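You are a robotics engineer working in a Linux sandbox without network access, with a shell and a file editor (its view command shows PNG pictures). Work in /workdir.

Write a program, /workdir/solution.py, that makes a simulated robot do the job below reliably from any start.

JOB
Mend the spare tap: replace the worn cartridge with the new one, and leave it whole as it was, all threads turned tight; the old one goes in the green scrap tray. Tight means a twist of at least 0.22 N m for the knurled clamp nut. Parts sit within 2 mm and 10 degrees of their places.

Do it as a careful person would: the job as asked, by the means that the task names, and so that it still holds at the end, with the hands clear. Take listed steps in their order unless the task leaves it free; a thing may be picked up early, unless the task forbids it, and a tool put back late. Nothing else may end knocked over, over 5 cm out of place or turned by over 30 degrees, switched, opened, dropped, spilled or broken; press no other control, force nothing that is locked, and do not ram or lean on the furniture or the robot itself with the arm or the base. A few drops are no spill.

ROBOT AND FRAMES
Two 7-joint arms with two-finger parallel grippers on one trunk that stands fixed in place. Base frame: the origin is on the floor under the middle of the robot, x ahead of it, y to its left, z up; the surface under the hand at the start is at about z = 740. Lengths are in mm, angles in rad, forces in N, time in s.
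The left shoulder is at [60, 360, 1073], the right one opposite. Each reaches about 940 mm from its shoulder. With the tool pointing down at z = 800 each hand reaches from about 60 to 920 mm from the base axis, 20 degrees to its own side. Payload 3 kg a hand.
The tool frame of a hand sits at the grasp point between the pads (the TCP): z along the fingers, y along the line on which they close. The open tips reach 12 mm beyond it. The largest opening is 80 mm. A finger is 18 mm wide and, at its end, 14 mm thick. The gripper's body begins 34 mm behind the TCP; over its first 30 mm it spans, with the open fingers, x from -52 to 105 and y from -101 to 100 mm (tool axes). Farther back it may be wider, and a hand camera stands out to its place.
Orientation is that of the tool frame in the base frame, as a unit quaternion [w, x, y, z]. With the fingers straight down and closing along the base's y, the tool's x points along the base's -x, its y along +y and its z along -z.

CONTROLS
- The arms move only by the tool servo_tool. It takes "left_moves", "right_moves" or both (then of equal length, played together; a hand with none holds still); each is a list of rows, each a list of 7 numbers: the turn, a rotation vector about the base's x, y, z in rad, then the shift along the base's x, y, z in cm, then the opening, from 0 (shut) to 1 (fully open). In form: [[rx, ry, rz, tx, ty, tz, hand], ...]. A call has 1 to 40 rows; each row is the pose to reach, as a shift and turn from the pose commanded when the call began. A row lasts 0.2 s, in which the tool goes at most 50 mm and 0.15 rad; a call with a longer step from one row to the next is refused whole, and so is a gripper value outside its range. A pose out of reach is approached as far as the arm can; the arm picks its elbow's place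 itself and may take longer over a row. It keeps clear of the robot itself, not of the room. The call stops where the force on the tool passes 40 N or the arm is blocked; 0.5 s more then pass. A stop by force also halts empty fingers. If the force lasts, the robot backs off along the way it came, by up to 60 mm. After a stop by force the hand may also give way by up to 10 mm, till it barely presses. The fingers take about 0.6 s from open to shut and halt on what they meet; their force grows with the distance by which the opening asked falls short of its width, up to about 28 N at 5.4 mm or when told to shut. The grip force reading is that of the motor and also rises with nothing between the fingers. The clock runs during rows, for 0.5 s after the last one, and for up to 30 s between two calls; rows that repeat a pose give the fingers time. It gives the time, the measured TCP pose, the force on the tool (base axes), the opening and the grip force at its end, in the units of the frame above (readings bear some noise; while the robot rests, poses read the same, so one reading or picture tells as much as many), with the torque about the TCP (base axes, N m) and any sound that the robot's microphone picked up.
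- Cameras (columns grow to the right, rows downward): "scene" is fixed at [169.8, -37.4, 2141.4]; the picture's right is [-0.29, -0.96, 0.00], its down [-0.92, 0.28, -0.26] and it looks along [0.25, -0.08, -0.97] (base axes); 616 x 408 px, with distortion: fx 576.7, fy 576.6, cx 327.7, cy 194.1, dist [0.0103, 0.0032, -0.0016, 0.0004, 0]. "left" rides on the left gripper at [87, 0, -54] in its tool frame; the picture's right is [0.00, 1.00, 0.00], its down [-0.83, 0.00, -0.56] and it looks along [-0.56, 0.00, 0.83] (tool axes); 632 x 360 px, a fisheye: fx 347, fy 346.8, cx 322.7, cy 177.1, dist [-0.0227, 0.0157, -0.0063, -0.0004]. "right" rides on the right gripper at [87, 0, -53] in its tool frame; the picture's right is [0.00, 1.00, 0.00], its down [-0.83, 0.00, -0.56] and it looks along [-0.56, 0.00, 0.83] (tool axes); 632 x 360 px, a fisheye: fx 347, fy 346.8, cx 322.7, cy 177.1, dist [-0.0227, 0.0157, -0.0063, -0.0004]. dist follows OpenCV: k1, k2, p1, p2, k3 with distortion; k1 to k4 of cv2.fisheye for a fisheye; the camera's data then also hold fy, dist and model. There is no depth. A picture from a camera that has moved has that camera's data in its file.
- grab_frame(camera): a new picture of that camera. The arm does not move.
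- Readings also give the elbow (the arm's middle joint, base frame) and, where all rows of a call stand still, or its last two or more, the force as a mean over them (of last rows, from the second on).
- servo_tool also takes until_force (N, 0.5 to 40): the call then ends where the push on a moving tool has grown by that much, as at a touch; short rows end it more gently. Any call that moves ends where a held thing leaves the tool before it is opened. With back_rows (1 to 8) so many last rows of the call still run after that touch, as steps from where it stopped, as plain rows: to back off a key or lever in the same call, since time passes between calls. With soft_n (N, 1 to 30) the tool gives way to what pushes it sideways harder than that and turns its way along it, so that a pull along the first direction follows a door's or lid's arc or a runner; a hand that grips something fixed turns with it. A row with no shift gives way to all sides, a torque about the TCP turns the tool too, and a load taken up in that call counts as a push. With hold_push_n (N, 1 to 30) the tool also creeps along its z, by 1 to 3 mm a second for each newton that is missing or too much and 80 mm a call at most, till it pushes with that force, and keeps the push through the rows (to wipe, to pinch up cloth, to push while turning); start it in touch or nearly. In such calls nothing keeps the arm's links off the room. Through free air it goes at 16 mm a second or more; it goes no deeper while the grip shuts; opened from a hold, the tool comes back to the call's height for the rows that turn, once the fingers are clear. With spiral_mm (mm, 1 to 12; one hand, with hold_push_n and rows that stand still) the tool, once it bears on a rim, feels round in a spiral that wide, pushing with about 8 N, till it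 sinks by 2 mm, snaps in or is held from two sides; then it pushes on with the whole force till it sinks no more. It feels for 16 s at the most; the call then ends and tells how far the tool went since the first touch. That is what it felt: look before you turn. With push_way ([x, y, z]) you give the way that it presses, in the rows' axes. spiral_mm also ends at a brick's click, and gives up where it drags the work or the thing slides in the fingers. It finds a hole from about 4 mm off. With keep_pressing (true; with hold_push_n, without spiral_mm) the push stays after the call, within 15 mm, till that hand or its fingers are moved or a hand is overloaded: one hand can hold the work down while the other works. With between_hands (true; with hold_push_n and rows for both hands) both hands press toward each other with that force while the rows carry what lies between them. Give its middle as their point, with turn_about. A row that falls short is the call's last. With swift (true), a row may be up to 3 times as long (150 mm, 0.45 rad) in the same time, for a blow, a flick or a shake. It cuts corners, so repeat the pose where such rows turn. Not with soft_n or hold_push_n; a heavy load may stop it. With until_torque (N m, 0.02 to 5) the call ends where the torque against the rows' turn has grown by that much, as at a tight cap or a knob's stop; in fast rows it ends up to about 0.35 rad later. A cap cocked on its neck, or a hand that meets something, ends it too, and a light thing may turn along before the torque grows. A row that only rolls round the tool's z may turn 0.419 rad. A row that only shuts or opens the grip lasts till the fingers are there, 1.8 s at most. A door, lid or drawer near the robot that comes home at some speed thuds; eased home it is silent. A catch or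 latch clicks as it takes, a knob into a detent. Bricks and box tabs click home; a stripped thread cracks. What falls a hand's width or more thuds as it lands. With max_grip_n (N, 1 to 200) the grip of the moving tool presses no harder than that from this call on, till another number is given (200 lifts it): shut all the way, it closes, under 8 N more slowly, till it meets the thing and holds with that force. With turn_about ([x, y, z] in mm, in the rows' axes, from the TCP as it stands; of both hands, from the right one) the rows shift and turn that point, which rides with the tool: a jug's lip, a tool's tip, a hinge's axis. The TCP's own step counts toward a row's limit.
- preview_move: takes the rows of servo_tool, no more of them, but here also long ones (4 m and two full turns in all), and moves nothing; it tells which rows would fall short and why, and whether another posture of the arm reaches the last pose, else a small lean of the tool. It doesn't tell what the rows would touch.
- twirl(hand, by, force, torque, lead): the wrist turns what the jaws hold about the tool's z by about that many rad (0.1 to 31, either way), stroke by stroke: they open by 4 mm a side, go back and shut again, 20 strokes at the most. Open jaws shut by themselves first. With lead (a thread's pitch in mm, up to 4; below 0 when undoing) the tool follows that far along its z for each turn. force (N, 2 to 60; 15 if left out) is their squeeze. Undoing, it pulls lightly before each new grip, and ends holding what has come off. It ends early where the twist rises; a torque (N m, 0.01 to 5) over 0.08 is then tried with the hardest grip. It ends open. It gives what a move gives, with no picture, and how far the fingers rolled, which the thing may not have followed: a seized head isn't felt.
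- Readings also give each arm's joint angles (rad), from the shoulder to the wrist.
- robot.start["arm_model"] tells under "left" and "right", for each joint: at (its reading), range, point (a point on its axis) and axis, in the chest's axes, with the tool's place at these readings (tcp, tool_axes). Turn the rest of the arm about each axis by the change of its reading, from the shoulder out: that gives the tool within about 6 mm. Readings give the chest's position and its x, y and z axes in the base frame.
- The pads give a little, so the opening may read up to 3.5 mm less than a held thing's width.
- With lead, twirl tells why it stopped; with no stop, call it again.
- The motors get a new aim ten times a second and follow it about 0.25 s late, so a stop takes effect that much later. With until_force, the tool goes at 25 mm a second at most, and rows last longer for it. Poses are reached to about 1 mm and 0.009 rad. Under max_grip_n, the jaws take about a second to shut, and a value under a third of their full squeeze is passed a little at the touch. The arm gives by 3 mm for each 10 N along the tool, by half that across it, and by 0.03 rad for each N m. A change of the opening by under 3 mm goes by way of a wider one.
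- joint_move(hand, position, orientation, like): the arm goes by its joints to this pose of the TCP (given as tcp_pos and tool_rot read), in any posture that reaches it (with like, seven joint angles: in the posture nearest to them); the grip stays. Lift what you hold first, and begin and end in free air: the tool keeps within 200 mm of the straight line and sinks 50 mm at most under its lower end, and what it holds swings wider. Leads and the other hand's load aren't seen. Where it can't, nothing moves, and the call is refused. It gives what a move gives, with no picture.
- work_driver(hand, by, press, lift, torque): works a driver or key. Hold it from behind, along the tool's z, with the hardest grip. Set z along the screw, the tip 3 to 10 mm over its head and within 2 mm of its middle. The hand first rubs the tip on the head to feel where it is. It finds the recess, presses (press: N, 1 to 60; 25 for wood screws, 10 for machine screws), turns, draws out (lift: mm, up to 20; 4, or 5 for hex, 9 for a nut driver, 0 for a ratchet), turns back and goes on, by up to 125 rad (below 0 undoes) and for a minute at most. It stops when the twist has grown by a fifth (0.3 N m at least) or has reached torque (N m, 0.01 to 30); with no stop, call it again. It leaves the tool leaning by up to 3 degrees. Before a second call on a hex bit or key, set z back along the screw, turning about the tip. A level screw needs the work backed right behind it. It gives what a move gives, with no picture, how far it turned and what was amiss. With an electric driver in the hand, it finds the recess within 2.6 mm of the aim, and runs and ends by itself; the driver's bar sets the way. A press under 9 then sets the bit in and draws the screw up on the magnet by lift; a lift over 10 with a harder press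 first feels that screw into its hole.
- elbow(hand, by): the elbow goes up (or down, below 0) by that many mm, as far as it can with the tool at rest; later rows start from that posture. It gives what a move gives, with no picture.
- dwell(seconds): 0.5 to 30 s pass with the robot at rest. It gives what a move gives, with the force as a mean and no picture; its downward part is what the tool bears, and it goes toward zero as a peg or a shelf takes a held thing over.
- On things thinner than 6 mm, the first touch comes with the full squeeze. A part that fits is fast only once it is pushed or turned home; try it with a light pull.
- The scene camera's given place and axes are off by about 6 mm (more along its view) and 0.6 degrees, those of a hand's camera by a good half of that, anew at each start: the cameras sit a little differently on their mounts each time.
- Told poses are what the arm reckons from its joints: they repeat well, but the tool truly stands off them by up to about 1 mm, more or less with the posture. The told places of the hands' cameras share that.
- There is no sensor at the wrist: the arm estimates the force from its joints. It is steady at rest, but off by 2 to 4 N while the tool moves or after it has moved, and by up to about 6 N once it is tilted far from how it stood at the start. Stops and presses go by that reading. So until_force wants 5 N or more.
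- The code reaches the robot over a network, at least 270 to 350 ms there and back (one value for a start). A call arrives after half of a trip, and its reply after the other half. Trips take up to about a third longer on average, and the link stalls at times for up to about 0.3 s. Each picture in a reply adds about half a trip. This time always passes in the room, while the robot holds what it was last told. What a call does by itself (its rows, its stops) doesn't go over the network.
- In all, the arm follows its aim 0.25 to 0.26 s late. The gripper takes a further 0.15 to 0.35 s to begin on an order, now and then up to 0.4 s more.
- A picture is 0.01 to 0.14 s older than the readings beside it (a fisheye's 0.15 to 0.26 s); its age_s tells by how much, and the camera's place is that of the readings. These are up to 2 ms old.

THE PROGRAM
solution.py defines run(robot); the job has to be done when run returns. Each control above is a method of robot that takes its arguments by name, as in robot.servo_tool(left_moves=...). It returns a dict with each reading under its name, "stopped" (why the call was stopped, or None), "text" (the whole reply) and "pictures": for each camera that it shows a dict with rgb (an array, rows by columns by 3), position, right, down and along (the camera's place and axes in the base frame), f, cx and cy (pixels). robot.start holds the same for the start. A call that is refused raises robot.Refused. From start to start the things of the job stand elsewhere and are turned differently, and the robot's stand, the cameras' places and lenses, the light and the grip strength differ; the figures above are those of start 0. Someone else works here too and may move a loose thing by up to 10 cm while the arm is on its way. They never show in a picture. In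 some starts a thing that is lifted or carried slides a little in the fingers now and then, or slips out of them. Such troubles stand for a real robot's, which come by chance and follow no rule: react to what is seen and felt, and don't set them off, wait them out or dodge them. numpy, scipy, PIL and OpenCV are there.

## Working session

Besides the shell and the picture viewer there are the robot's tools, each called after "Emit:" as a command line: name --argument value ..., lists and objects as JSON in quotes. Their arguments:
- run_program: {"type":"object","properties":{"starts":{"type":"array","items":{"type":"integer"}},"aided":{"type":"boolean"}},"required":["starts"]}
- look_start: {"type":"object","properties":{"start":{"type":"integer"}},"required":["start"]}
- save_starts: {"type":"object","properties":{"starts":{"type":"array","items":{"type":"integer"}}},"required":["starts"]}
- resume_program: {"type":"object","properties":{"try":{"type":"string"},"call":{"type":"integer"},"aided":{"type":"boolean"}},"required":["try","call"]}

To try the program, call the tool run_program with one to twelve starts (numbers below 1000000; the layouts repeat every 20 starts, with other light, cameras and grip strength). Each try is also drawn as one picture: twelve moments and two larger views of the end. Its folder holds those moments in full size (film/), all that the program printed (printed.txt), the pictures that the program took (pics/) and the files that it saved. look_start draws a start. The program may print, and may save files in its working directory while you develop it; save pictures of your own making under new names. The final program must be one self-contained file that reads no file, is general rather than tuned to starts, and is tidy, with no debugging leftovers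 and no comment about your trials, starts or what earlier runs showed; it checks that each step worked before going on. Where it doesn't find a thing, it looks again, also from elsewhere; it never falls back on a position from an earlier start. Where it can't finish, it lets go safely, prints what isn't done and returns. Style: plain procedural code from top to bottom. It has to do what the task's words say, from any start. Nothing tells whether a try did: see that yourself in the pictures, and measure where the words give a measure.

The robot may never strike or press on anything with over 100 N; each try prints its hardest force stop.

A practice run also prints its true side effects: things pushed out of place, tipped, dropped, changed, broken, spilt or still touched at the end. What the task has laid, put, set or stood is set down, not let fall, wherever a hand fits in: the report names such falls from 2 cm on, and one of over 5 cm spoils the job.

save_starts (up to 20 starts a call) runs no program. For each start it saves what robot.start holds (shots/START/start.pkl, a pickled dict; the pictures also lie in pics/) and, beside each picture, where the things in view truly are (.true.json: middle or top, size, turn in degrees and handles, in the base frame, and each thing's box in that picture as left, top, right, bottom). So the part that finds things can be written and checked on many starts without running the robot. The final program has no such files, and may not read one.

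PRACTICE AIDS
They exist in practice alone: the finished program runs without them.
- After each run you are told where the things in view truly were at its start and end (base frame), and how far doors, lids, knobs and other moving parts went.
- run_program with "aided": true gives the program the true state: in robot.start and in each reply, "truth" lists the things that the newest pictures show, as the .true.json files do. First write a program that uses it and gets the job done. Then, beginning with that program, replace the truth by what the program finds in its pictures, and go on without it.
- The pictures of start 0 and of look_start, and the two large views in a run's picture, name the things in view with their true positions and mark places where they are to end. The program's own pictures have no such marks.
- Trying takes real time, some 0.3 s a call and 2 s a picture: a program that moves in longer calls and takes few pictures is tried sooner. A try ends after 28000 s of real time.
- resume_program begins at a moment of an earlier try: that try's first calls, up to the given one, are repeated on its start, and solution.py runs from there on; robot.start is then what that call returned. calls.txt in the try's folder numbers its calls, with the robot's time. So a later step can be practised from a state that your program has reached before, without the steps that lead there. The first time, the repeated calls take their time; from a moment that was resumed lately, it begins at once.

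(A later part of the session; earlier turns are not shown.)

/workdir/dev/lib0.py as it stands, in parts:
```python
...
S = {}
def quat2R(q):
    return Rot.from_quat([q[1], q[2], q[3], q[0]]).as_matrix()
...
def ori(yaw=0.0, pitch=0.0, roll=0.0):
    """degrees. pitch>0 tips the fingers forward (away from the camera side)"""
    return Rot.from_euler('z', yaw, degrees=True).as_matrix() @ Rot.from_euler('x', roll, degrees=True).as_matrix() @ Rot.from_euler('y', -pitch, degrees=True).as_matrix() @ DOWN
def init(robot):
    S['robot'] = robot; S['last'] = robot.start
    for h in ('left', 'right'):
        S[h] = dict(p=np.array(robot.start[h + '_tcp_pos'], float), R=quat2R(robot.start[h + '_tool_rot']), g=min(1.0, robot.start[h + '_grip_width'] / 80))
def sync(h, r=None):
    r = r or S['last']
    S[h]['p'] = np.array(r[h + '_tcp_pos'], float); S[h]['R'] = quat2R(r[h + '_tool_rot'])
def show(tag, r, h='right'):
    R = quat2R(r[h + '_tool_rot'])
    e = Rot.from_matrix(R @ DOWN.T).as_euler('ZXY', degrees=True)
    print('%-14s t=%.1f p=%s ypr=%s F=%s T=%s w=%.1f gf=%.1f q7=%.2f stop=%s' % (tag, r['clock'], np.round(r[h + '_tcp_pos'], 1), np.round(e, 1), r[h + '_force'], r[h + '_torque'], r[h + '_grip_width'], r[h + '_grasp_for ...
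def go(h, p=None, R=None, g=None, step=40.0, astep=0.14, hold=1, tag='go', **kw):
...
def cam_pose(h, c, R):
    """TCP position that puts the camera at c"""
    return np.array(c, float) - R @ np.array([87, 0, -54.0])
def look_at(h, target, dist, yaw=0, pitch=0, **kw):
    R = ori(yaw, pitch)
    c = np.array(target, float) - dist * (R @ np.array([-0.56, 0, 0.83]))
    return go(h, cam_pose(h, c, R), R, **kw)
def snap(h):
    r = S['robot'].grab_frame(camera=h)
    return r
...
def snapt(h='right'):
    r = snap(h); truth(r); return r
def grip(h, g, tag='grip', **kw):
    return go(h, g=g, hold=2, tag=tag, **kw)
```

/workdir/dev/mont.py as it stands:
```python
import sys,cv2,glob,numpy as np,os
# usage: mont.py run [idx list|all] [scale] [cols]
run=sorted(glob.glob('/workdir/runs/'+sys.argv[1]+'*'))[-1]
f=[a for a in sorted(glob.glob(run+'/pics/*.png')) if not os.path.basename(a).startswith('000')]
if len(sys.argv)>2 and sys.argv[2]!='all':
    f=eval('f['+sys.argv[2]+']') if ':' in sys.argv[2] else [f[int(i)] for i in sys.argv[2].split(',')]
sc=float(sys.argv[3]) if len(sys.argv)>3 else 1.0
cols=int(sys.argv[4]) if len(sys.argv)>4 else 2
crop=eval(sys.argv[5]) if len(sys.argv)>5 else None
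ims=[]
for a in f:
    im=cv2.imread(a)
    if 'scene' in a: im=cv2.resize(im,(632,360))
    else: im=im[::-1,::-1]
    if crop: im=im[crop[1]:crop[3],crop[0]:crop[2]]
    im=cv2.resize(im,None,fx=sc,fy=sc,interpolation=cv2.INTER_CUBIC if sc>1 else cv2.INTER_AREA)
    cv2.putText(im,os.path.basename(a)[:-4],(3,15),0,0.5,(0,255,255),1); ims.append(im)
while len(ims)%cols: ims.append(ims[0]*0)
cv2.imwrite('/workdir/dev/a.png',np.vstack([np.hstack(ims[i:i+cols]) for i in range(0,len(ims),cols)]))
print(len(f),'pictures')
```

Emit:
resume_program --try "006_start0" --call 56 --aided true

```text
start 0: the program ran to its end; ended at 250 s after 39 calls; force stops 0; side effects: none; picture: runs/007_start0/film.png
truly, at the start (base frame, mm): new cartridge middle [442.0, -17.0, 779.0], turned 126.0 degrees; spare tap lever middle [526.0, -187.0, 902.0], turned -90.0 degrees; brass dome middle [560.0, -187.0, 869.0], turned -90.0 degrees; green scrap tray top [677.0, -4.0, 744.0], turned 94.0 degrees; spare tap body middle [560.0, -225.0, 808.0], turned -90.0 degrees; blue jet middle [525.0, 158.0, 757.0], turned -90.0 degrees; blue jet middle [485.0, 158.0, 757.0], turned -90.0 degrees; tap leaflet middle [789.0, -294.0, 888.0], turned -93.0 degrees; white jet middle [525.0, 203.0, 757.0], turned -90.0 degrees; white jet middle [485.0, 203.0, 757.0], turned -90.0 degrees; white jet middle [525.0, 248.0, 757.0], turned -90.0 degrees; white jet middle [485.0, 248.0, 757.0], turned -90.0 degrees; jet holder middle [505.0, 203.0, 747.0], turned -90.0 degrees; knurled hub nut middle [615.0, 128.0, 749.0], turned -90.0 degrees; salt strainer middle [615.0, 198.0, 756.0], turned -90.0 degrees; salt cap middle [705.0, 178.0, 756.0], turned -90.0 degrees
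truly, at the end (base frame, mm): new cartridge middle [442.0, -17.0, 779.0], turned 126.0 degrees; thrust ring middle [494.0, -407.0, 779.0], turned -90.0 degrees; spare tap lever middle [557.0, -40.0, 752.0], turned -90.0 degrees; knurled clamp nut middle [454.0, -345.0, 753.0], turned -91.0 degrees; brass dome middle [554.0, 45.0, 761.0], turned -90.0 degrees; worn cartridge middle [494.0, -407.0, 779.0], turned -90.0 degrees; green scrap tray top [677.0, -4.0, 744.0], turned 94.0 degrees; spare tap body middle [560.0, -225.0, 808.0], turned -90.0 degrees; tap leaflet middle [789.0, -294.0, 888.0], turned -93.0 degrees; green scrap tray middle [677.0, -4.0, 754.0], turned 94.0 degrees; white jet middle [485.0, 248.0, 757.0], turned -90.0 degrees; knurled hub nut middle [615.0, 128.0, 749.0], turned -90.0 degrees; white jet middle [525.0, 248.0, 757.0], turned -90.0 degrees; white jet middle [485.0, 203.0, 757.0], turned -90.0 degrees; spray arm middle [495.0, 463.0, 749.0], turned -90.0 degrees; white jet middle [525.0, 203.0, 757.0], turned -90.0 degrees
 779.0], 'size': [34.0, 34.0, 9.0], 'yaw': -90.0, 'tilt': 0, 'foot_top_z': [774.0, 783.0]}
    {'name': 'spare tap lever', 'centre': [557.0, -40.0, 752.0], 'size': [26.0, 93.0, 24.0], 'yaw': -90.0, 'tilt': 0, 'foot_top_z': [740.0, 764.0]}
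    {'name': 'knurled clamp nut', 'centre': [454.0, -345.0, 753.0], 'size': [49.0, 49.0, 26.0], 'yaw': -91.0, 'tilt': 0, 'foot_top_z': [740.0, 766.0]}
    {'name': 'brass dome', 'centre': [554.0, 45.0, 761.0], 'size': [57.0, 57.0, 43.0], 'yaw': -90.0, 'tilt': 0, 'foot_top_z': [740.0, 783.0]}
    {'name': 'worn cartridge', 'centre': [494.0, -407.0, 779.0], 'size': [35.0, 35.0, 78.0], 'yaw': -90.0, 'tilt': 0, 'foot_top_z': [740.0, 818.0]}
    {'name': 'green scrap tray', 'top': [677.0, -4.0, 744.0], 'size': [104.0, 104.0], 'yaw': 94.0}
    {'name': 'spare tap body', 'centre': [560.0, -225.0, 808.0], 'size': [220.0, 134.0, 137.0], 'yaw': -90.0, 'tilt': 0, 'foot_top_z': [740.0, 877.0]}
    {'name': 'green scrap tray', 'centre': [677.0, -4.0, 754.0], 'size': [110.0, 110.0, 28.0], 'yaw': 94.0, 'tilt': 0, 'foot_top_z': [740.0, 768.0]}
go             t=249.3 p=[ 559.5 -186.8 1000.2] ypr=[-0.   0.   0.1] F=[-0.4, 0.9, -0.7] T=[0.0, 0.07, -0.05] w=0.0 gf=21.5 q7=0.36 stop=None 
    {'name': 'new cartridge', 'centre': [442.0, -17.0, 779.0], 'size': [35.0, 35.0, 78.0], 'yaw': 126.0, 'tilt': 0, 'foot_top_z': [740.0, 818.0]}
    {'name': 'thrust ring', 'centre': [494.0, -407.0, 779.0], 'size': [34.0, 34.0, 9.0], 'yaw': -90.0, 'tilt': 0, 'foot_top_z': [774.0, 783.0]}
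    {'name': 'spare tap lever', 'centre': [557.0, -40.0, 752.0], 'size': [26.0, 93.0, 24.0], 'yaw': -90.0, 'tilt': 0, 'foot_top_z': [740.0, 764.0]}
    {'name': 'knurled clamp nut', 'centre': [454.0, -345.0, 753.0], 'size': [49.0, 49.0, 26.0], 'yaw': -91.0, 'tilt': 0, 'foot_top_z': [740.0, 766.0]}
    {'name': 'brass dome', 'centre': [554.0, 45.0, 761.0], 'size': [57.0, 57.0, 43.0], 'yaw': -90.0, 'tilt': 0, 'foot_top_z': [740.0, 783.0]}
    {'name': 'worn cartridge', 'centre': [494.0, -407.0, 779.0], 'size': [35.0, 35.0, 78.0], 'yaw': -90.0, 'tilt': 0, 'foot_top_z': [740.0, 818.0]}
    {'name': 'green scrap tray', 'top': [677.0, -4.0, 744.0], 'size': [104.0, 104.0], 'yaw': 94.0}
    {'name': 'spare tap body', 'centre': [560.0, -225.0, 808.0], 'size': [220.0, 134.0, 137.0], 'yaw': -90.0, 'tilt': 0, 'foot_top_z': [740.0, 877.0]}
    {'name': 'green scrap tray', 'centre': [677.0, -4.0, 754.0], 'size': [110.0, 110.0, 28.0], 'yaw': 94.0, 'tilt': 0, 'foot_top_z': [740.0, 768.0]}
```

```bash
cd /workdir; grep -v "^  \|^left\|^chest" runs/007_start0/printed.txt | cut -c1-150; grep "thrust" runs/007_start0/printed.txt | uniq; cat runs/007_start0/calls.txt | tail -2; python3 dev/mont.py 007 all 1.0 3
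```

```text
go             t=196.2 p=[ 559.9 -186.8  955.8] ypr=[90.   0.2  0.1] F=[-0.5, 0.7, -1.3] T=[-0.13, -0.02, -0.03] w=49.2 gf=28.4 q7=-1.13 stop=None 
go             t=199.6 p=[ 560.3 -187.2  955.4] ypr=[0.1 0.2 0.2] F=[0.1, 0.8, -2.7] T=[0.03, -0.03, 0.09] w=49.2 gf=28.0 q7=0.40 stop=None 
go             t=201.6 p=[ 454.6 -344.7  955.1] ypr=[-0.3  0.1  0.3] F=[-0.2, -0.1, -1.5] T=[-0.09, 0.03, -0.05] w=49.2 gf=28.0 q7=-0.12 stop=None 
go             t=203.6 p=[ 455.2 -344.8  775.2] ypr=[-0.2  0.2  0.2] F=[-1.4, 0.1, -0.9] T=[-0.09, -0.17, 0.05] w=49.2 gf=27.8 q7=0.40 stop=None 
go             t=205.7 p=[ 454.9 -345.2  765.2] ypr=[-0.5  0.2  0.2] F=[-1.1, 0.2, -0.5] T=[-0.08, -0.13, 0.09] w=49.2 gf=28.3 q7=0.43 stop=stopped in
grip           t=207.3 p=[ 454.9 -345.2  765.2] ypr=[-0.5  0.2  0.2] F=[-1.2, 0.6, -0.4] T=[-0.12, -0.08, 0.04] w=68.2 gf=0.0 q7=0.43 stop=None 
go             t=208.9 p=[ 454.6 -344.   860.1] ypr=[-0.5  0.1  0.2] F=[0.6, 0.7, -0.5] T=[-0.18, 0.05, 0.08] w=68.2 gf=0.0 q7=0.04 stop=None 
go             t=211.0 p=[ 454.8 -344.4  950.4] ypr=[-0.5  0.1  0.2] F=[-0.4, 0.9, -0.6] T=[-0.11, 0.02, 0.1] w=68.2 gf=0.1 q7=-0.13 stop=None 
go             t=213.0 p=[ 559.9 -186.3  950.1] ypr=[-0.3  0.1  0.3] F=[0.6, -1.4, -1.0] T=[0.04, 0.06, 0.04] w=68.2 gf=0.0 q7=0.44 stop=None 
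go             t=214.6 p=[ 560.1 -186.5  910.2] ypr=[-0.3  0.2  0.2] F=[-0.3, 0.6, 0.1] T=[-0.13, 0.09, 0.06] w=48.2 gf=0.2 q7=0.50 stop=None 
go             t=216.9 p=[ 559.5 -186.5  874.7] ypr=[-0.3  0.2  0.2] F=[-0.3, 1.3, -0.8] T=[-0.02, -0.12, 0.19] w=48.2 gf=0.0 q7=0.58 stop=None 
grip           t=219.6 p=[ 559.6 -186.6  874.8] ypr=[-0.3  0.2  0.2] F=[-0.5, 1.3, -0.7] T=[-0.06, -0.17, 0.12] w=33.6 gf=28.4 q7=0.58 stop=None 
go             t=222.7 p=[ 559.7 -186.   949.5] ypr=[-0.3  0.2  0.2] F=[-0.7, 0.4, -1.7] T=[-0.04, -0.06, 0.06] w=33.6 gf=28.3 q7=0.44 stop=None 
go             t=225.3 p=[ 489.6 -409.6  950.5] ypr=[-0.3  0.1  0.2] F=[-1.3, 0.9, -1.1] T=[-0.11, -0.08, 0.0] w=33.6 gf=28.1 q7=-0.20 stop=None 
go             t=228.3 p=[ 493.6 -407.7  788.5] ypr=[-0.   0.   0.1] F=[-1.3, 1.7, -1.3] T=[-0.27, -0.07, 0.07] w=33.6 gf=27.4 q7=0.15 stop=stopped in
go             t=229.9 p=[ 493.6 -407.4  785.6] ypr=[-0.   0.   0.1] F=[-0.8, -0.1, -1.1] T=[-0.11, -0.15, 0.05] w=33.6 gf=28.3 q7=0.15 stop=stopped i
grip           t=232.2 p=[ 493.6 -407.4  785.6] ypr=[-0.   0.   0.1] F=[-0.5, 0.0, -1.6] T=[-0.09, -0.2, 0.04] w=47.6 gf=0.0 q7=0.15 stop=None 
go             t=233.5 p=[ 490.1 -409.6  850.1] ypr=[-0.   0.   0.1] F=[-0.6, 0.6, -0.8] T=[-0.09, 0.07, -0.06] w=47.6 gf=0.1 q7=-0.02 stop=None 
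go             t=235.6 p=[ 489.5 -409.9  949.8] ypr=[-0.   0.   0.1] F=[-0.2, 0.2, -1.1] T=[-0.07, -0.03, -0.08] w=47.6 gf=0.0 q7=-0.20 stop=None 
go             t=237.8 p=[ 559.7 -186.8  950.3] ypr=[ 0.  -0.1  0.1] F=[-1.4, 1.2, -0.7] T=[-0.17, -0.18, 0.0] w=47.6 gf=0.0 q7=0.42 stop=None 
go             t=239.6 p=[ 559.4 -186.8  894.8] ypr=[-0.   0.   0.1] F=[-1.0, -0.7, 0.2] T=[0.09, -0.06, 0.01] w=31.6 gf=0.1 q7=0.52 stop=None 
grip           t=241.9 p=[ 559.5 -186.8  894.9] ypr=[-0.   0.   0.1] F=[-0.2, -0.5, -0.1] T=[0.11, 0.08, 0.0] w=0.0 gf=22.3 q7=0.52 stop=None 
go             t=243.9 p=[ 559.8 -186.8  899.7] ypr=[-0.   0.   0.1] F=[-0.3, -0.2, 0.1] T=[0.02, -0.01, -0.05] w=0.0 gf=22.5 q7=0.52 stop=None 
go             t=245.7 p=[ 559.4 -186.7  910.1] ypr=[-0.   0.   0.1] F=[0.3, -0.1, -0.9] T=[-0.15, -0.01, 0.02] w=0.0 gf=21.9 q7=0.50 stop=None 
go             t=247.7 p=[ 559.8 -187.1  959.8] ypr=[-0.   0.   0.1] F=[0.3, 0.3, -0.7] T=[-0.15, 0.03, -0.09] w=0.0 gf=21.7 q7=0.41 stop=None 
go             t=249.3 p=[ 559.5 -186.8 1000.2] ypr=[-0.   0.   0.1] F=[-0.4, 0.9, -0.7] T=[0.0, 0.07, -0.05] w=0.0 gf=21.5 q7=0.36 stop=None 
    {'name': 'thrust ring', 'centre': [560.0, -187.0, 867.0], 'size': [34.0, 34.0, 9.0], 'yaw': -90.0, 'tilt': 0, 'foot_top_z': [863.0, 872.0]}
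    {'name': 'thrust ring', 'centre': [560.0, -187.0, 868.0], 'size': [34.0, 34.0, 9.0], 'yaw': -91.0, 'tilt': 0, 'foot_top_z': [863.0, 872.0]}
    {'name': 'thrust ring', 'centre': [560.0, -186.0, 943.0], 'size': [34.0, 34.0, 9.0], 'yaw': -91.0, 'tilt': 0, 'foot_top_z': [938.0, 947.0]}
    {'name': 'thrust ring', 'centre': [494.0, -407.0, 779.0], 'size': [34.0, 34.0, 9.0], 'yaw': -90.0, 'tilt': 0, 'foot_top_z': [774.0, 783.0]}
94 249.3 s servo_tool
95 249.6 s grab_frame
13 pictures
```

View /workdir/dev/a.png

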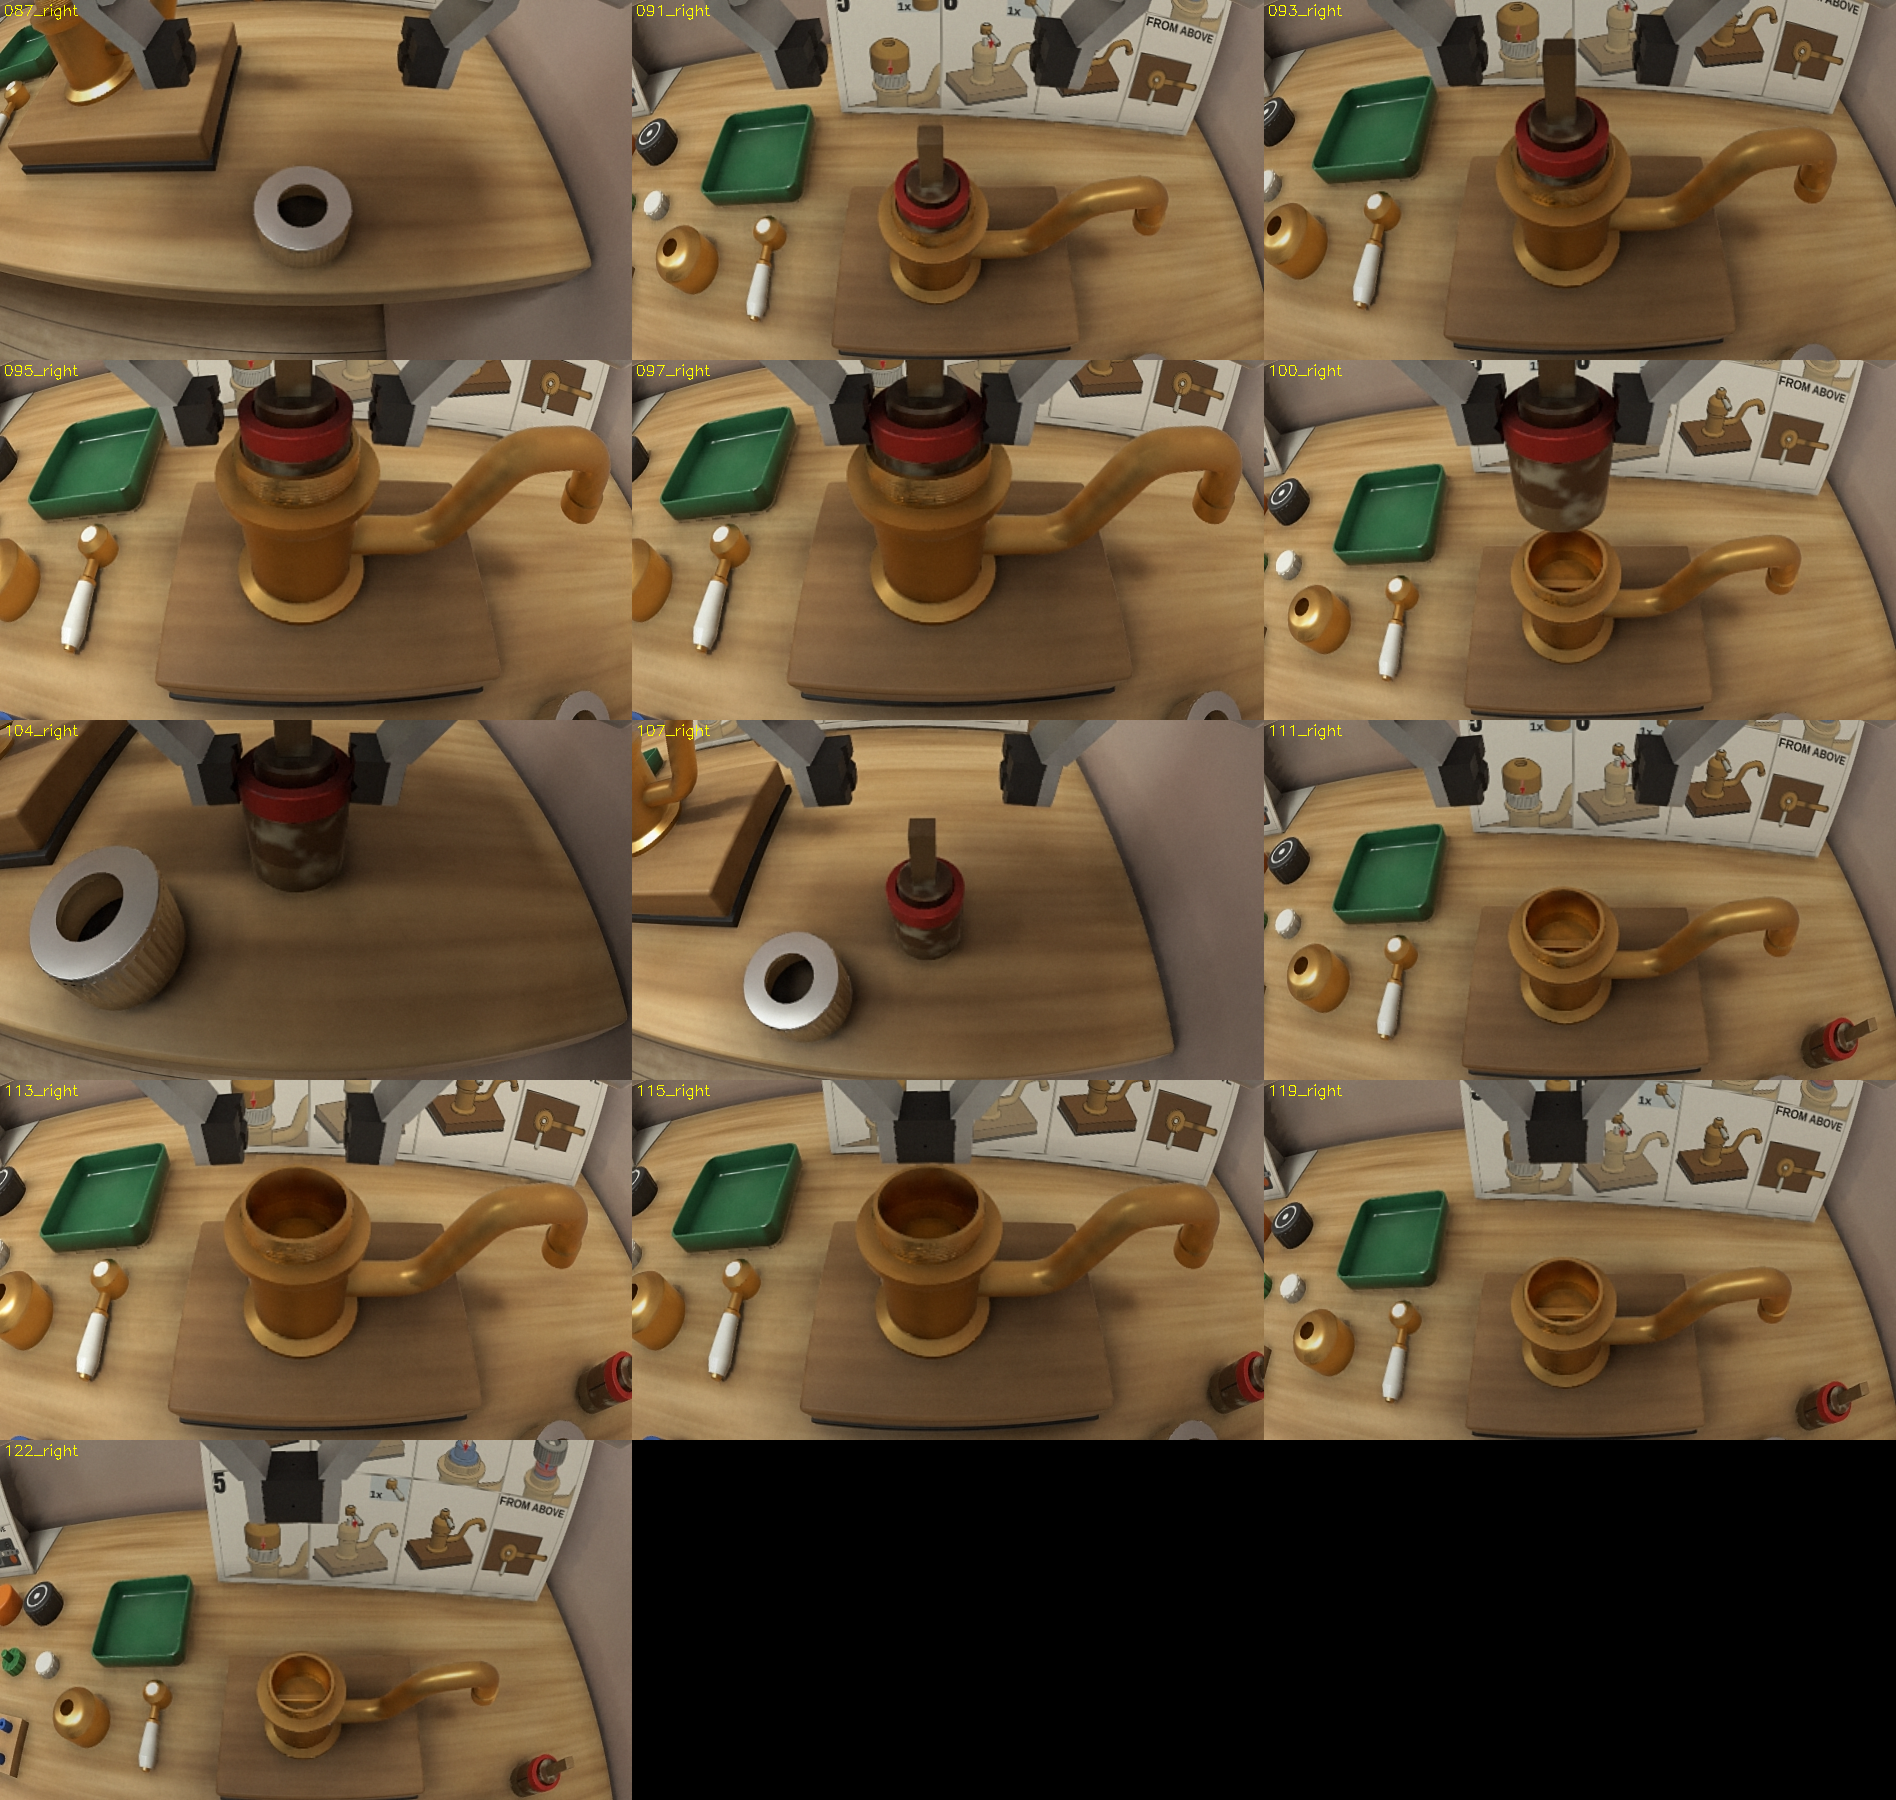

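```bash
cd /workdir; grep "stopped in" runs/007_start0/printed.txt | cut -c130-; cat > dev/e7.py <<'EOF'
def run(robot):
    init(robot)
    h='right'; S[h]['g']=0
    T=np.array([560,-187,0.])
    go(h,g=1)
    look_at(h,T+[0,0,850],110,0,-34); snap(h)
    look_at(h,T+[0,0,850],110,90,-34); snap(h)
    go(h,T+[0,0,1000],ori(0))
    C=np.array([442,-17,0.])
    go(h,C+[0,0,1000],ori(36))
    go(h,C+[0,0,830],ori(36),g=0.5); snapt()
    go(h,C+[0,0,800],ori(36)); 
    grip(h,0); snap(h)
    go(h,C+[0,0,1000]); 
    # show the underside to the left camera
    Rr=ori(0,0,70)
    P=np.array([450,-20,1080.])
    go(h,P,Rr)
    foot=P+Rr@[0,0,60]
    Rl=ori(-90,50)
    c=foot-110*(Rl@np.array([-0.56,0,0.83]))
    print(foot,c,cam_pose('left',c,Rl))
    go('left',cam_pose('left',c,Rl)+[0,100,0],Rl)
    go('left',cam_pose('left',c,Rl),Rl)
    snap('left')
    go(h,P,ori(0,0,40)); snap('left')
    go(h,P,ori(0,0,0)); snap('left')
    go(h,P,ori(45,0,0)); snap('left')
    go(h,P,ori(90,0,0)); snap('left')
EOF
cat dev/lib0.py dev/e7.py > solution.py
```

```text
=0.43 stop=stopped in row 7 (right hand): the force on the tool changed by as much as was asked; the commanded pose now lies on the row's line, as far along as the tool got 
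=0.15 stop=stopped in row 6 (right hand): the arm was blocked; the commanded pose is now the measured one 
7=0.15 stop=stopped in row 4 (right hand): the force on the tool changed by as much as was asked; the commanded pose now lies on the row's line, as far along as the tool got 
```

Emit:
resume_program --try "007_start0" --call 94

```text
start 0: the program ran to its end; ended at 290 s after 25 calls; force stops 1, the hardest at 41 N; side effects: tp cartridge is still touched; picture: runs/008_start0/film.png
truly, at the start (base frame, mm): new cartridge middle [442.0, -17.0, 779.0], turned 126.0 degrees; spare tap lever middle [526.0, -187.0, 902.0], turned -90.0 degrees; brass dome middle [560.0, -187.0, 869.0], turned -90.0 degrees; green scrap tray top [677.0, -4.0, 744.0], turned 94.0 degrees; spare tap body middle [560.0, -225.0, 808.0], turned -90.0 degrees; blue jet middle [525.0, 158.0, 757.0], turned -90.0 degrees; blue jet middle [485.0, 158.0, 757.0], turned -90.0 degrees; tap leaflet middle [789.0, -294.0, 888.0], turned -93.0 degrees; white jet middle [525.0, 203.0, 757.0], turned -90.0 degrees; white jet middle [485.0, 203.0, 757.0], turned -90.0 degrees; white jet middle [525.0, 248.0, 757.0], turned -90.0 degrees; white jet middle [485.0, 248.0, 757.0], turned -90.0 degrees; jet holder middle [505.0, 203.0, 747.0], turned -90.0 degrees; knurled hub nut middle [615.0, 128.0, 749.0], turned -90.0 degrees; salt strainer middle [615.0, 198.0, 756.0], turned -90.0 degrees; salt cap middle [705.0, 178.0, 756.0], turned -90.0 degrees
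truly, at the end (base frame, mm): new cartridge middle [450.0, -19.0, 1049.0], turned -180.0 degrees; thrust ring middle [494.0, -407.0, 779.0], turned -90.0 degrees; spare tap lever middle [557.0, -40.0, 752.0], turned -90.0 degrees; knurled clamp nut middle [454.0, -345.0, 753.0], turned -91.0 degrees; brass dome middle [554.0, 45.0, 761.0], turned -90.0 degrees; worn cartridge middle [494.0, -407.0, 779.0], turned -90.0 degrees; green scrap tray top [677.0, -4.0, 744.0], turned 94.0 degrees; blue jet middle [525.0, 158.0, 757.0], turned -90.0 degrees; spare tap body middle [560.0, -225.0, 808.0], turned -90.0 degrees; white jet middle [525.0, 203.0, 757.0], turned -90.0 degrees; jet holder middle [505.0, 203.0, 747.0], turned -90.0 degrees; knurled hub nut middle [615.0, 128.0, 749.0], turned -90.0 degrees; white jet middle [525.0, 248.0, 757.0], turned -90.0 degrees; green scrap tray middle [677.0, -4.0, 754.0], turned 94.0 degrees; salt strainer middle [615.0, 198.0, 756.0], turned -90.0 degrees; salt cap middle [705.0, 178.0, 756.0], turned -90.0 degrees
gf=0.0 q7=0.36 stop=None 
go             t=253.3 p=[ 601.9 -187.   865.8] ypr=[-0.   0.  34.1] F=[-0.1, -1.3, -2.0] T=[0.19, 0.04, 0.07] w=80.0 gf=0.0 q7=0.43 stop=None 
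go             t=257.2 p=[ 560.2 -145.3  866.4] ypr=[90.   0.2 34.2] F=[-0.4, -0.3, -0.9] T=[0.0, 0.14, -0.05] w=80.0 gf=0.0 q7=-0.46 stop=None 
go             t=261.0 p=[ 560.1 -187.5  999.8] ypr=[0.1 0.1 0.2] F=[0.4, 0.9, -0.5] T=[-0.12, 0.08, 0.01] w=80.0 gf=0.2 q7=0.35 stop=None 
go             t=263.2 p=[ 441.6  -17.  1000.1] ypr=[35.9 -0.3 -0. ] F=[-1.2, -0.1, 0.9] T=[-0.09, -0.3, 0.0] w=80.0 gf=0.1 q7=0.09 stop=None 
go             t=265.2 p=[441.7 -17.  829.6] ypr=[35.7 -0.3 -0. ] F=[-0.8, 0.5, 0.3] T=[-0.16, -0.11, 0.11] w=40.0 gf=0.1 q7=0.51 stop=None 
go             t=266.8 p=[441.9 -17.4 799.5] ypr=[35.9 -0.2  0.1] F=[-1.4, -0.1, 0.0] T=[-0.04, -0.1, 0.11] w=40.0 gf=0.0 q7=0.56 stop=None 
grip           t=268.6 p=[442.4 -17.3 799.6] ypr=[35.7 -0.1 -0.1] F=[-1.2, 0.2, -0.1] T=[-0.02, -0.2, 0.09] w=22.4 gf=28.6 q7=0.56 stop=None 
go             t=271.1 p=[441.7 -17.2 999.7] ypr=[36.   0.2 -0.1] F=[-0.8, 0.3, -0.4] T=[-0.07, -0.16, -0.05] w=22.4 gf=28.1 q7=0.08 stop=None 
go             t=274.1 p=[ 450.7  -20.2 1080.1] ypr=[ 0.3 70.  -0.2] F=[-0.9, -0.1, -1.2] T=[0.29, -0.03, 0.21] w=9.6 gf=28.1 q7=-0.66 stop=None 
[ 450.           36.38155725 1059.4787914 ] [ 450.          145.91713166 1070.97696247] [ 450.           48.62820969 1102.9122981 ]
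go             t=277.6 p=[ 450.2  148.1 1103.1] ypr=[-89.9   0.1 -50. ] F=[-3.2, -0.2, -0.4] T=[-0.22, -0.13, 0.47] w=80.0 gf=0.1 q7=-1.57 stop=None 
go             t=279.2 p=[ 449.8   48.6 1103. ] ypr=[-89.9  -0.  -49.8] F=[-2.2, 0.8, 1.7] T=[-0.19, -0.18, 0.45] w=80.0 gf=0.1 q7=-1.56 stop=None 
go             t=281.5 p=[ 451.   -20.7 1080.1] ypr=[ 0.4 40.  -0.4] F=[-0.6, -0.2, -0.1] T=[-0.04, -0.1, 0.18] w=9.6 gf=27.9 q7=-0.16 stop=None 
go             t=283.9 p=[ 458.3  -27.8 1087.4] ypr=[-0.2  6.5 -1. ] F=[-4.5, -29.6, 12.7] T=[3.59, -0.26, 0.39] w=9.6 gf=28.0 q7=0.41 stop=None 
go             t=285.7 p=[ 461.8  -31.5 1084.7] ypr=[11.2  5.6  0.3] F=[1.2, -0.7, 0.3] T=[0.04, 0.07, 0.08] w=9.6 gf=28.1 q7=0.24 stop=stopped in row 3 (left hand): the force on the tool passed its limit at 41 N (the readings are from after the stop) (hand on the other arm); the commanded pose is now the measured one 
go             t=289.2 p=[ 450.4  -19.7 1080. ] ypr=[90.2  0.2 -0.1] F=[0.3, -0.6, -0.7] T=[0.03, -0.07, 0.08] w=9.6 gf=27.8 q7=-0.96 stop=None
```

```bash
cd /workdir; python3 dev/mont.py 008 all 1.5 3 "(130,0,500,330)"
```

```text
9 pictures
```

View /workdir/dev/a.png

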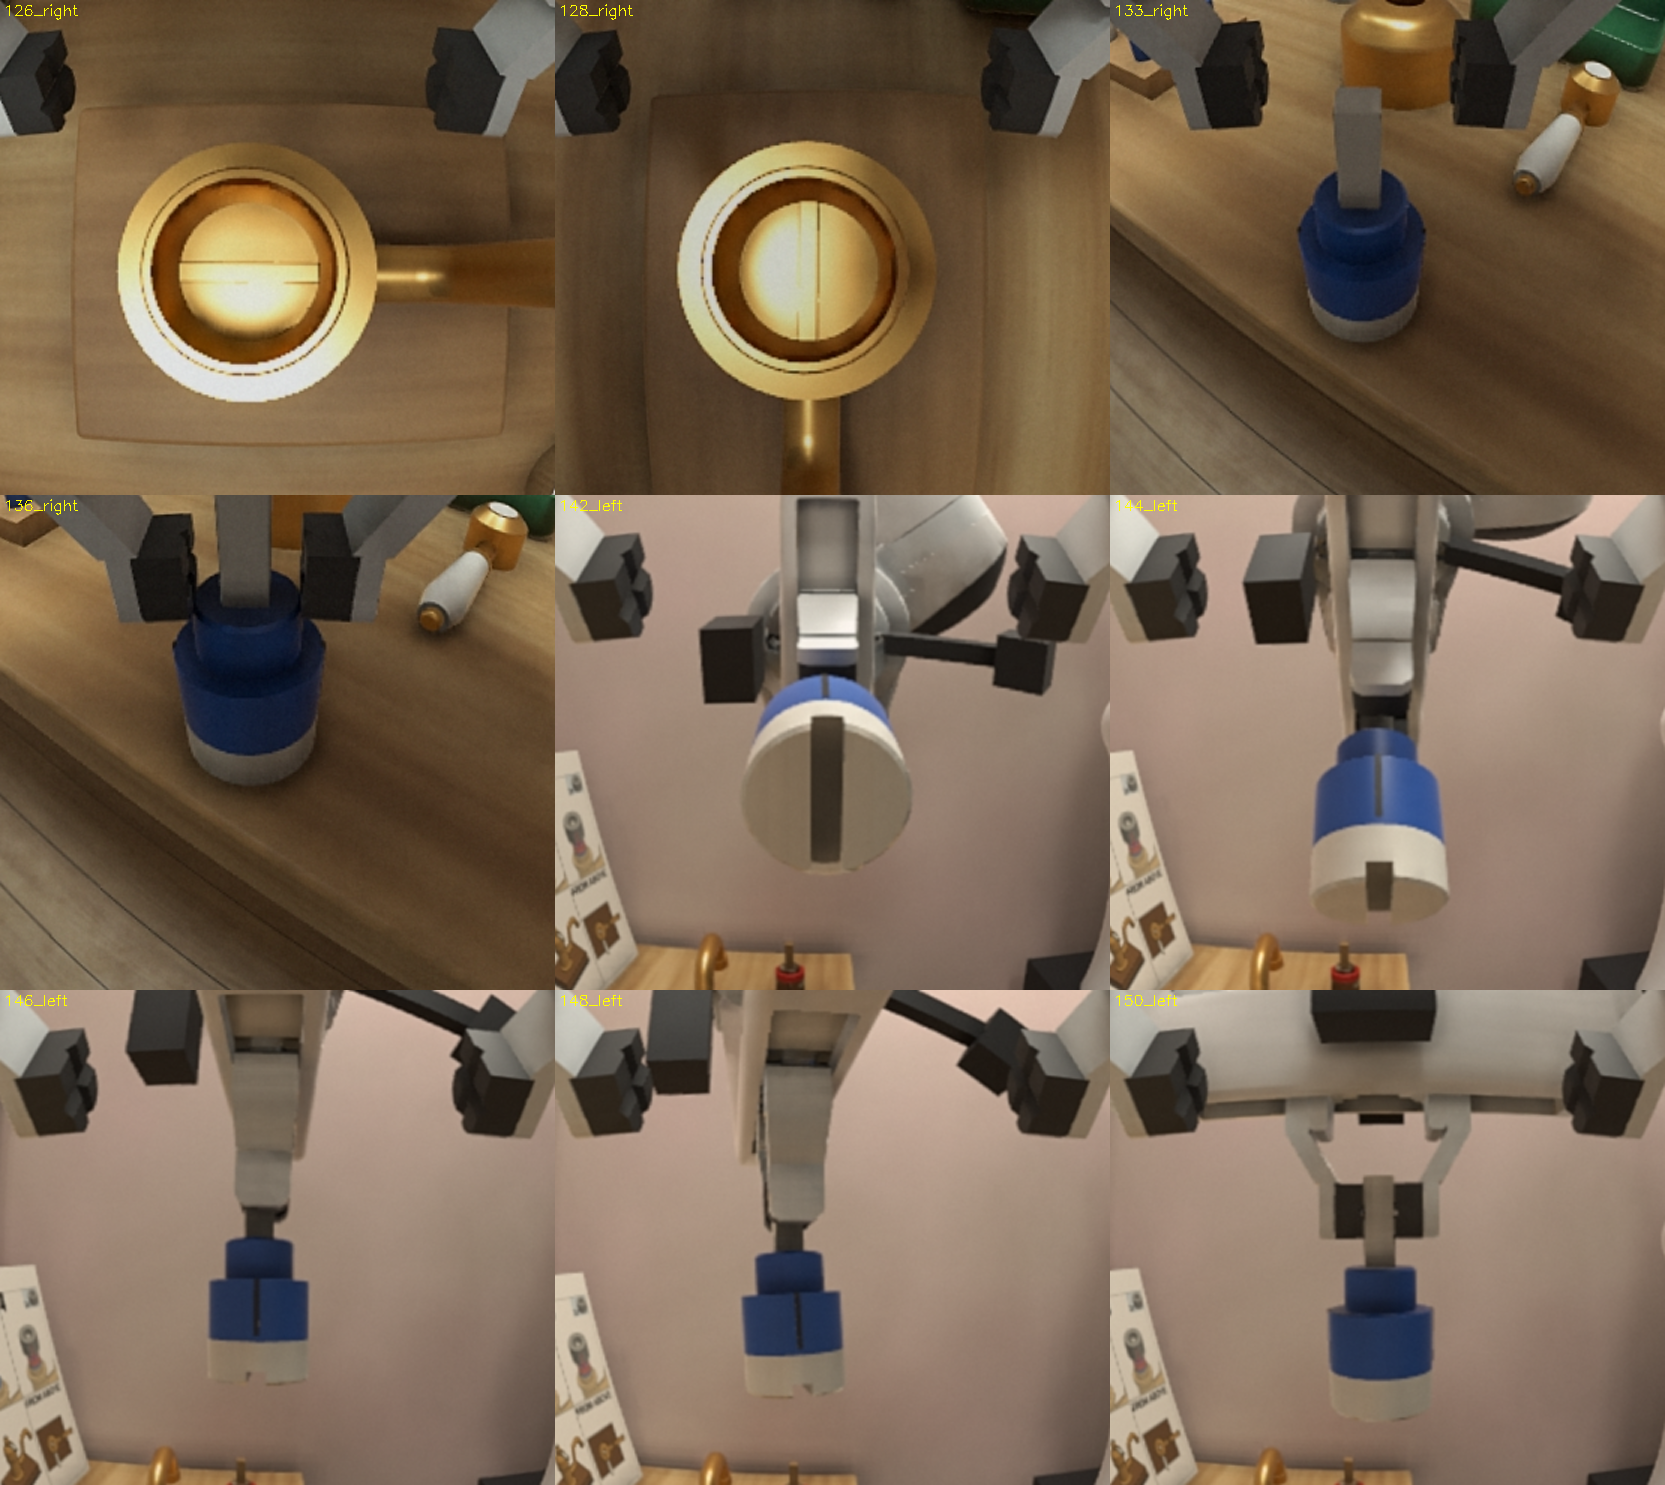

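```bash
cd /workdir; cat > dev/a1.py <<'EOF'
import json
NAMES=dict(lever='spare tap lever',dome='brass dome',nut='knurled clamp nut',ring='thrust ring',old='worn cartridge',new='new cartridge',tray='green scrap tray',body='spare tap body')
KN={}
def upd(r):
    for t in r.get('truth',[]):
        for k,n in NAMES.items():
            if t['name']==n and 'centre' in t: KN[k]=t
def st(k):
    t=KN[k]; return '%s %s yaw %d tilt %d'%(k,t['centre'],t['yaw'],t['tilt'])
_go=go
HELD=[None]
def go(*a,**k):
    r=_go(*a,**k); upd(r)
    if HELD[0] and HELD[0] in KN:
        t=KN[HELD[0]]; R=quat2R(r['right_tool_rot'])
        print('      inhand',HELD[0],np.round(R.T@(np.array(t['centre'])-r['right_tcp_pos']),1),'yaw',t['yaw'],'tilt',t['tilt'])
    return r
def see():
    r=snap('right'); upd(r); return r
h='right'
def xy(k):
    t=KN[k]; p=np.array(t['centre'][:2]+[0.0])
    if k=='lever':
        a=np.radians(t['yaw']+90); p=p+33.5*np.array([np.cos(a),np.sin(a),0])
    return p
def take(k,z,g,yaw=0):
    p=xy(k)
    go(h,[*S[h]['p'][:2],990]); go(h,p+[0,0,990],ori(yaw),g=g); see(); print(st(k))
    if np.linalg.norm(xy(k)-p)>3: print('MOVED',k,p,xy(k))
    p=xy(k)
    go(h,p+[0,0,z+50]); see()
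    if np.linalg.norm(xy(k)-p)>3: print('MOVED2',k,p,xy(k))
    p=xy(k)
    go(h,p+[0,0,z],step=15); r=grip(h,0); HELD[0]=k; see()
    return r
def lift():
    go(h,S[h]['p']+[0,0,30],step=6); go(h,[*S[h]['p'][:2],990],step=25); see()
def put(k,p,z,g,yaw=0):
    go(h,[p[0],p[1],990],ori(yaw),step=25); go(h,[p[0],p[1],z+8],step=25)
    go(h,[p[0],p[1],z-6],step=1.5,until_force=5); HELD[0]=None
    grip(h,g); go(h,[p[0],p[1],z+80]); see(); print(st(k))
def fit(k,T,z,g,yaw=0,top=990,rel=True):
    go(h,T+[0,0,top],ori(yaw),step=25); see()
    d=T-xy(k); print('corr',d)
    if np.linalg.norm(d)<1.5: d*=0
    go(h,T+d+[0,0,z+{'new':40,'ring':22,'nut':20,'dome':40,'lever':22}[k]],step=15); see()
    r=go(h,T+d+[0,0,z-5],step=2,until_force=6); print(st(k))
    if r['right_tcp_pos'][2]>z+2:
        r=S['robot'].servo_tool(right_moves=[[0,0,0,0,0,0,0]]*5,hold_push_n=8,spiral_mm=4); S['last']=r; upd(r); sync(h); show('spiral',r); print(r['text'][-400:]); print(st(k))
    see()
    if rel:
        HELD[0]=None; grip(h,g); go(h,S[h]['p']+[0,0,60],step=20); see(); print(st(k))
def tw(**k):
    r=S['robot'].twirl(hand=h,**k); S['last']=r; upd(r); sync(h); show('twirl',r); print(r['text'].split('chest axes')[-1][50:]); print(st('nut')); return r
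def turn_to(yaw):
    q=S['last']['right_joint angles'][6]
    if q<-1.5: go(h,R=ori(160)); go(h,R=ori(80))
    go(h,R=ori(yaw))
def run(robot):
    init(robot); upd(robot.start)
    go('left',[400,450,1147])
    go(h,[400,-150,1120],ori(0,-15)); see()
    go(h,[600,-150,1120],ori(0,-34)); see()
    T=xy('dome')
    for yaw in (90,0):
        go(h,T+[0,0,980],ori(yaw)); see()
    take('lever',903,0.6); lift(); put('lever',T+[60,-225,0],753,0.6)
    take('dome',875,1); lift(); put('dome',T+[-100,-140,0],768,1)
    go(h,[*S[h]['p'][:2],990]); go(h,T+[0,0,960],g=0.8); see(); go(h,T+[0,0,875.5],step=20)
    for i in range(4):
        r=tw(by=-25,force=28,lead=-1.5)
        if r['stopped']: break
    S[h]['g']=0; HELD[0]='nut'; lift(); turn_to(0); put('nut',T+[-100,-225,0],765,0.85)
    take('ring',877,0.6); lift(); put('ring',T+[-50,-190,0],754,0.55)
    take('old',897,0.4); lift(); p=xy('tray'); go(h,p+[0,0,990]); see()
    if np.linalg.norm(xy('tray')-p)>3: print('MOVED tray',p,xy('tray'))
    put('old',xy('tray'),812,0.4)
    y=(KN['new']['yaw']+90+45)%90-45; fin=0 if abs((KN['new']['yaw']+90-y+45)%180-45)<1 else 90
    take('new',808,0.4,y); lift(); fit('new',T,897,0.4,fin)
    take('ring',754,0.55); lift(); fit('ring',T,877,0.6)
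    take('nut',765,0.85); lift(); fit('nut',T,881,0.85,rel=False); HELD[0]=None
    for i in range(4):
        r=tw(by=25,force=20,lead=1.5,torque=0.35)
        if r['stopped']: break
    S[h]['g']=0.9; go(h,S[h]['p']+[0,0,80]); turn_to(0); see(); print(st('nut'))
    take('dome',768,1); lift(); fit('dome',T,875,1)
    take('lever',753.4,0.6); lift(); fit('lever',T,903,0.6)
    go(h,T+[-50,0,1100]); see()
    for k in KN: print(st(k))
EOF
cat dev/lib0.py dev/a1.py > solution.py
```

```text
(no output)
```

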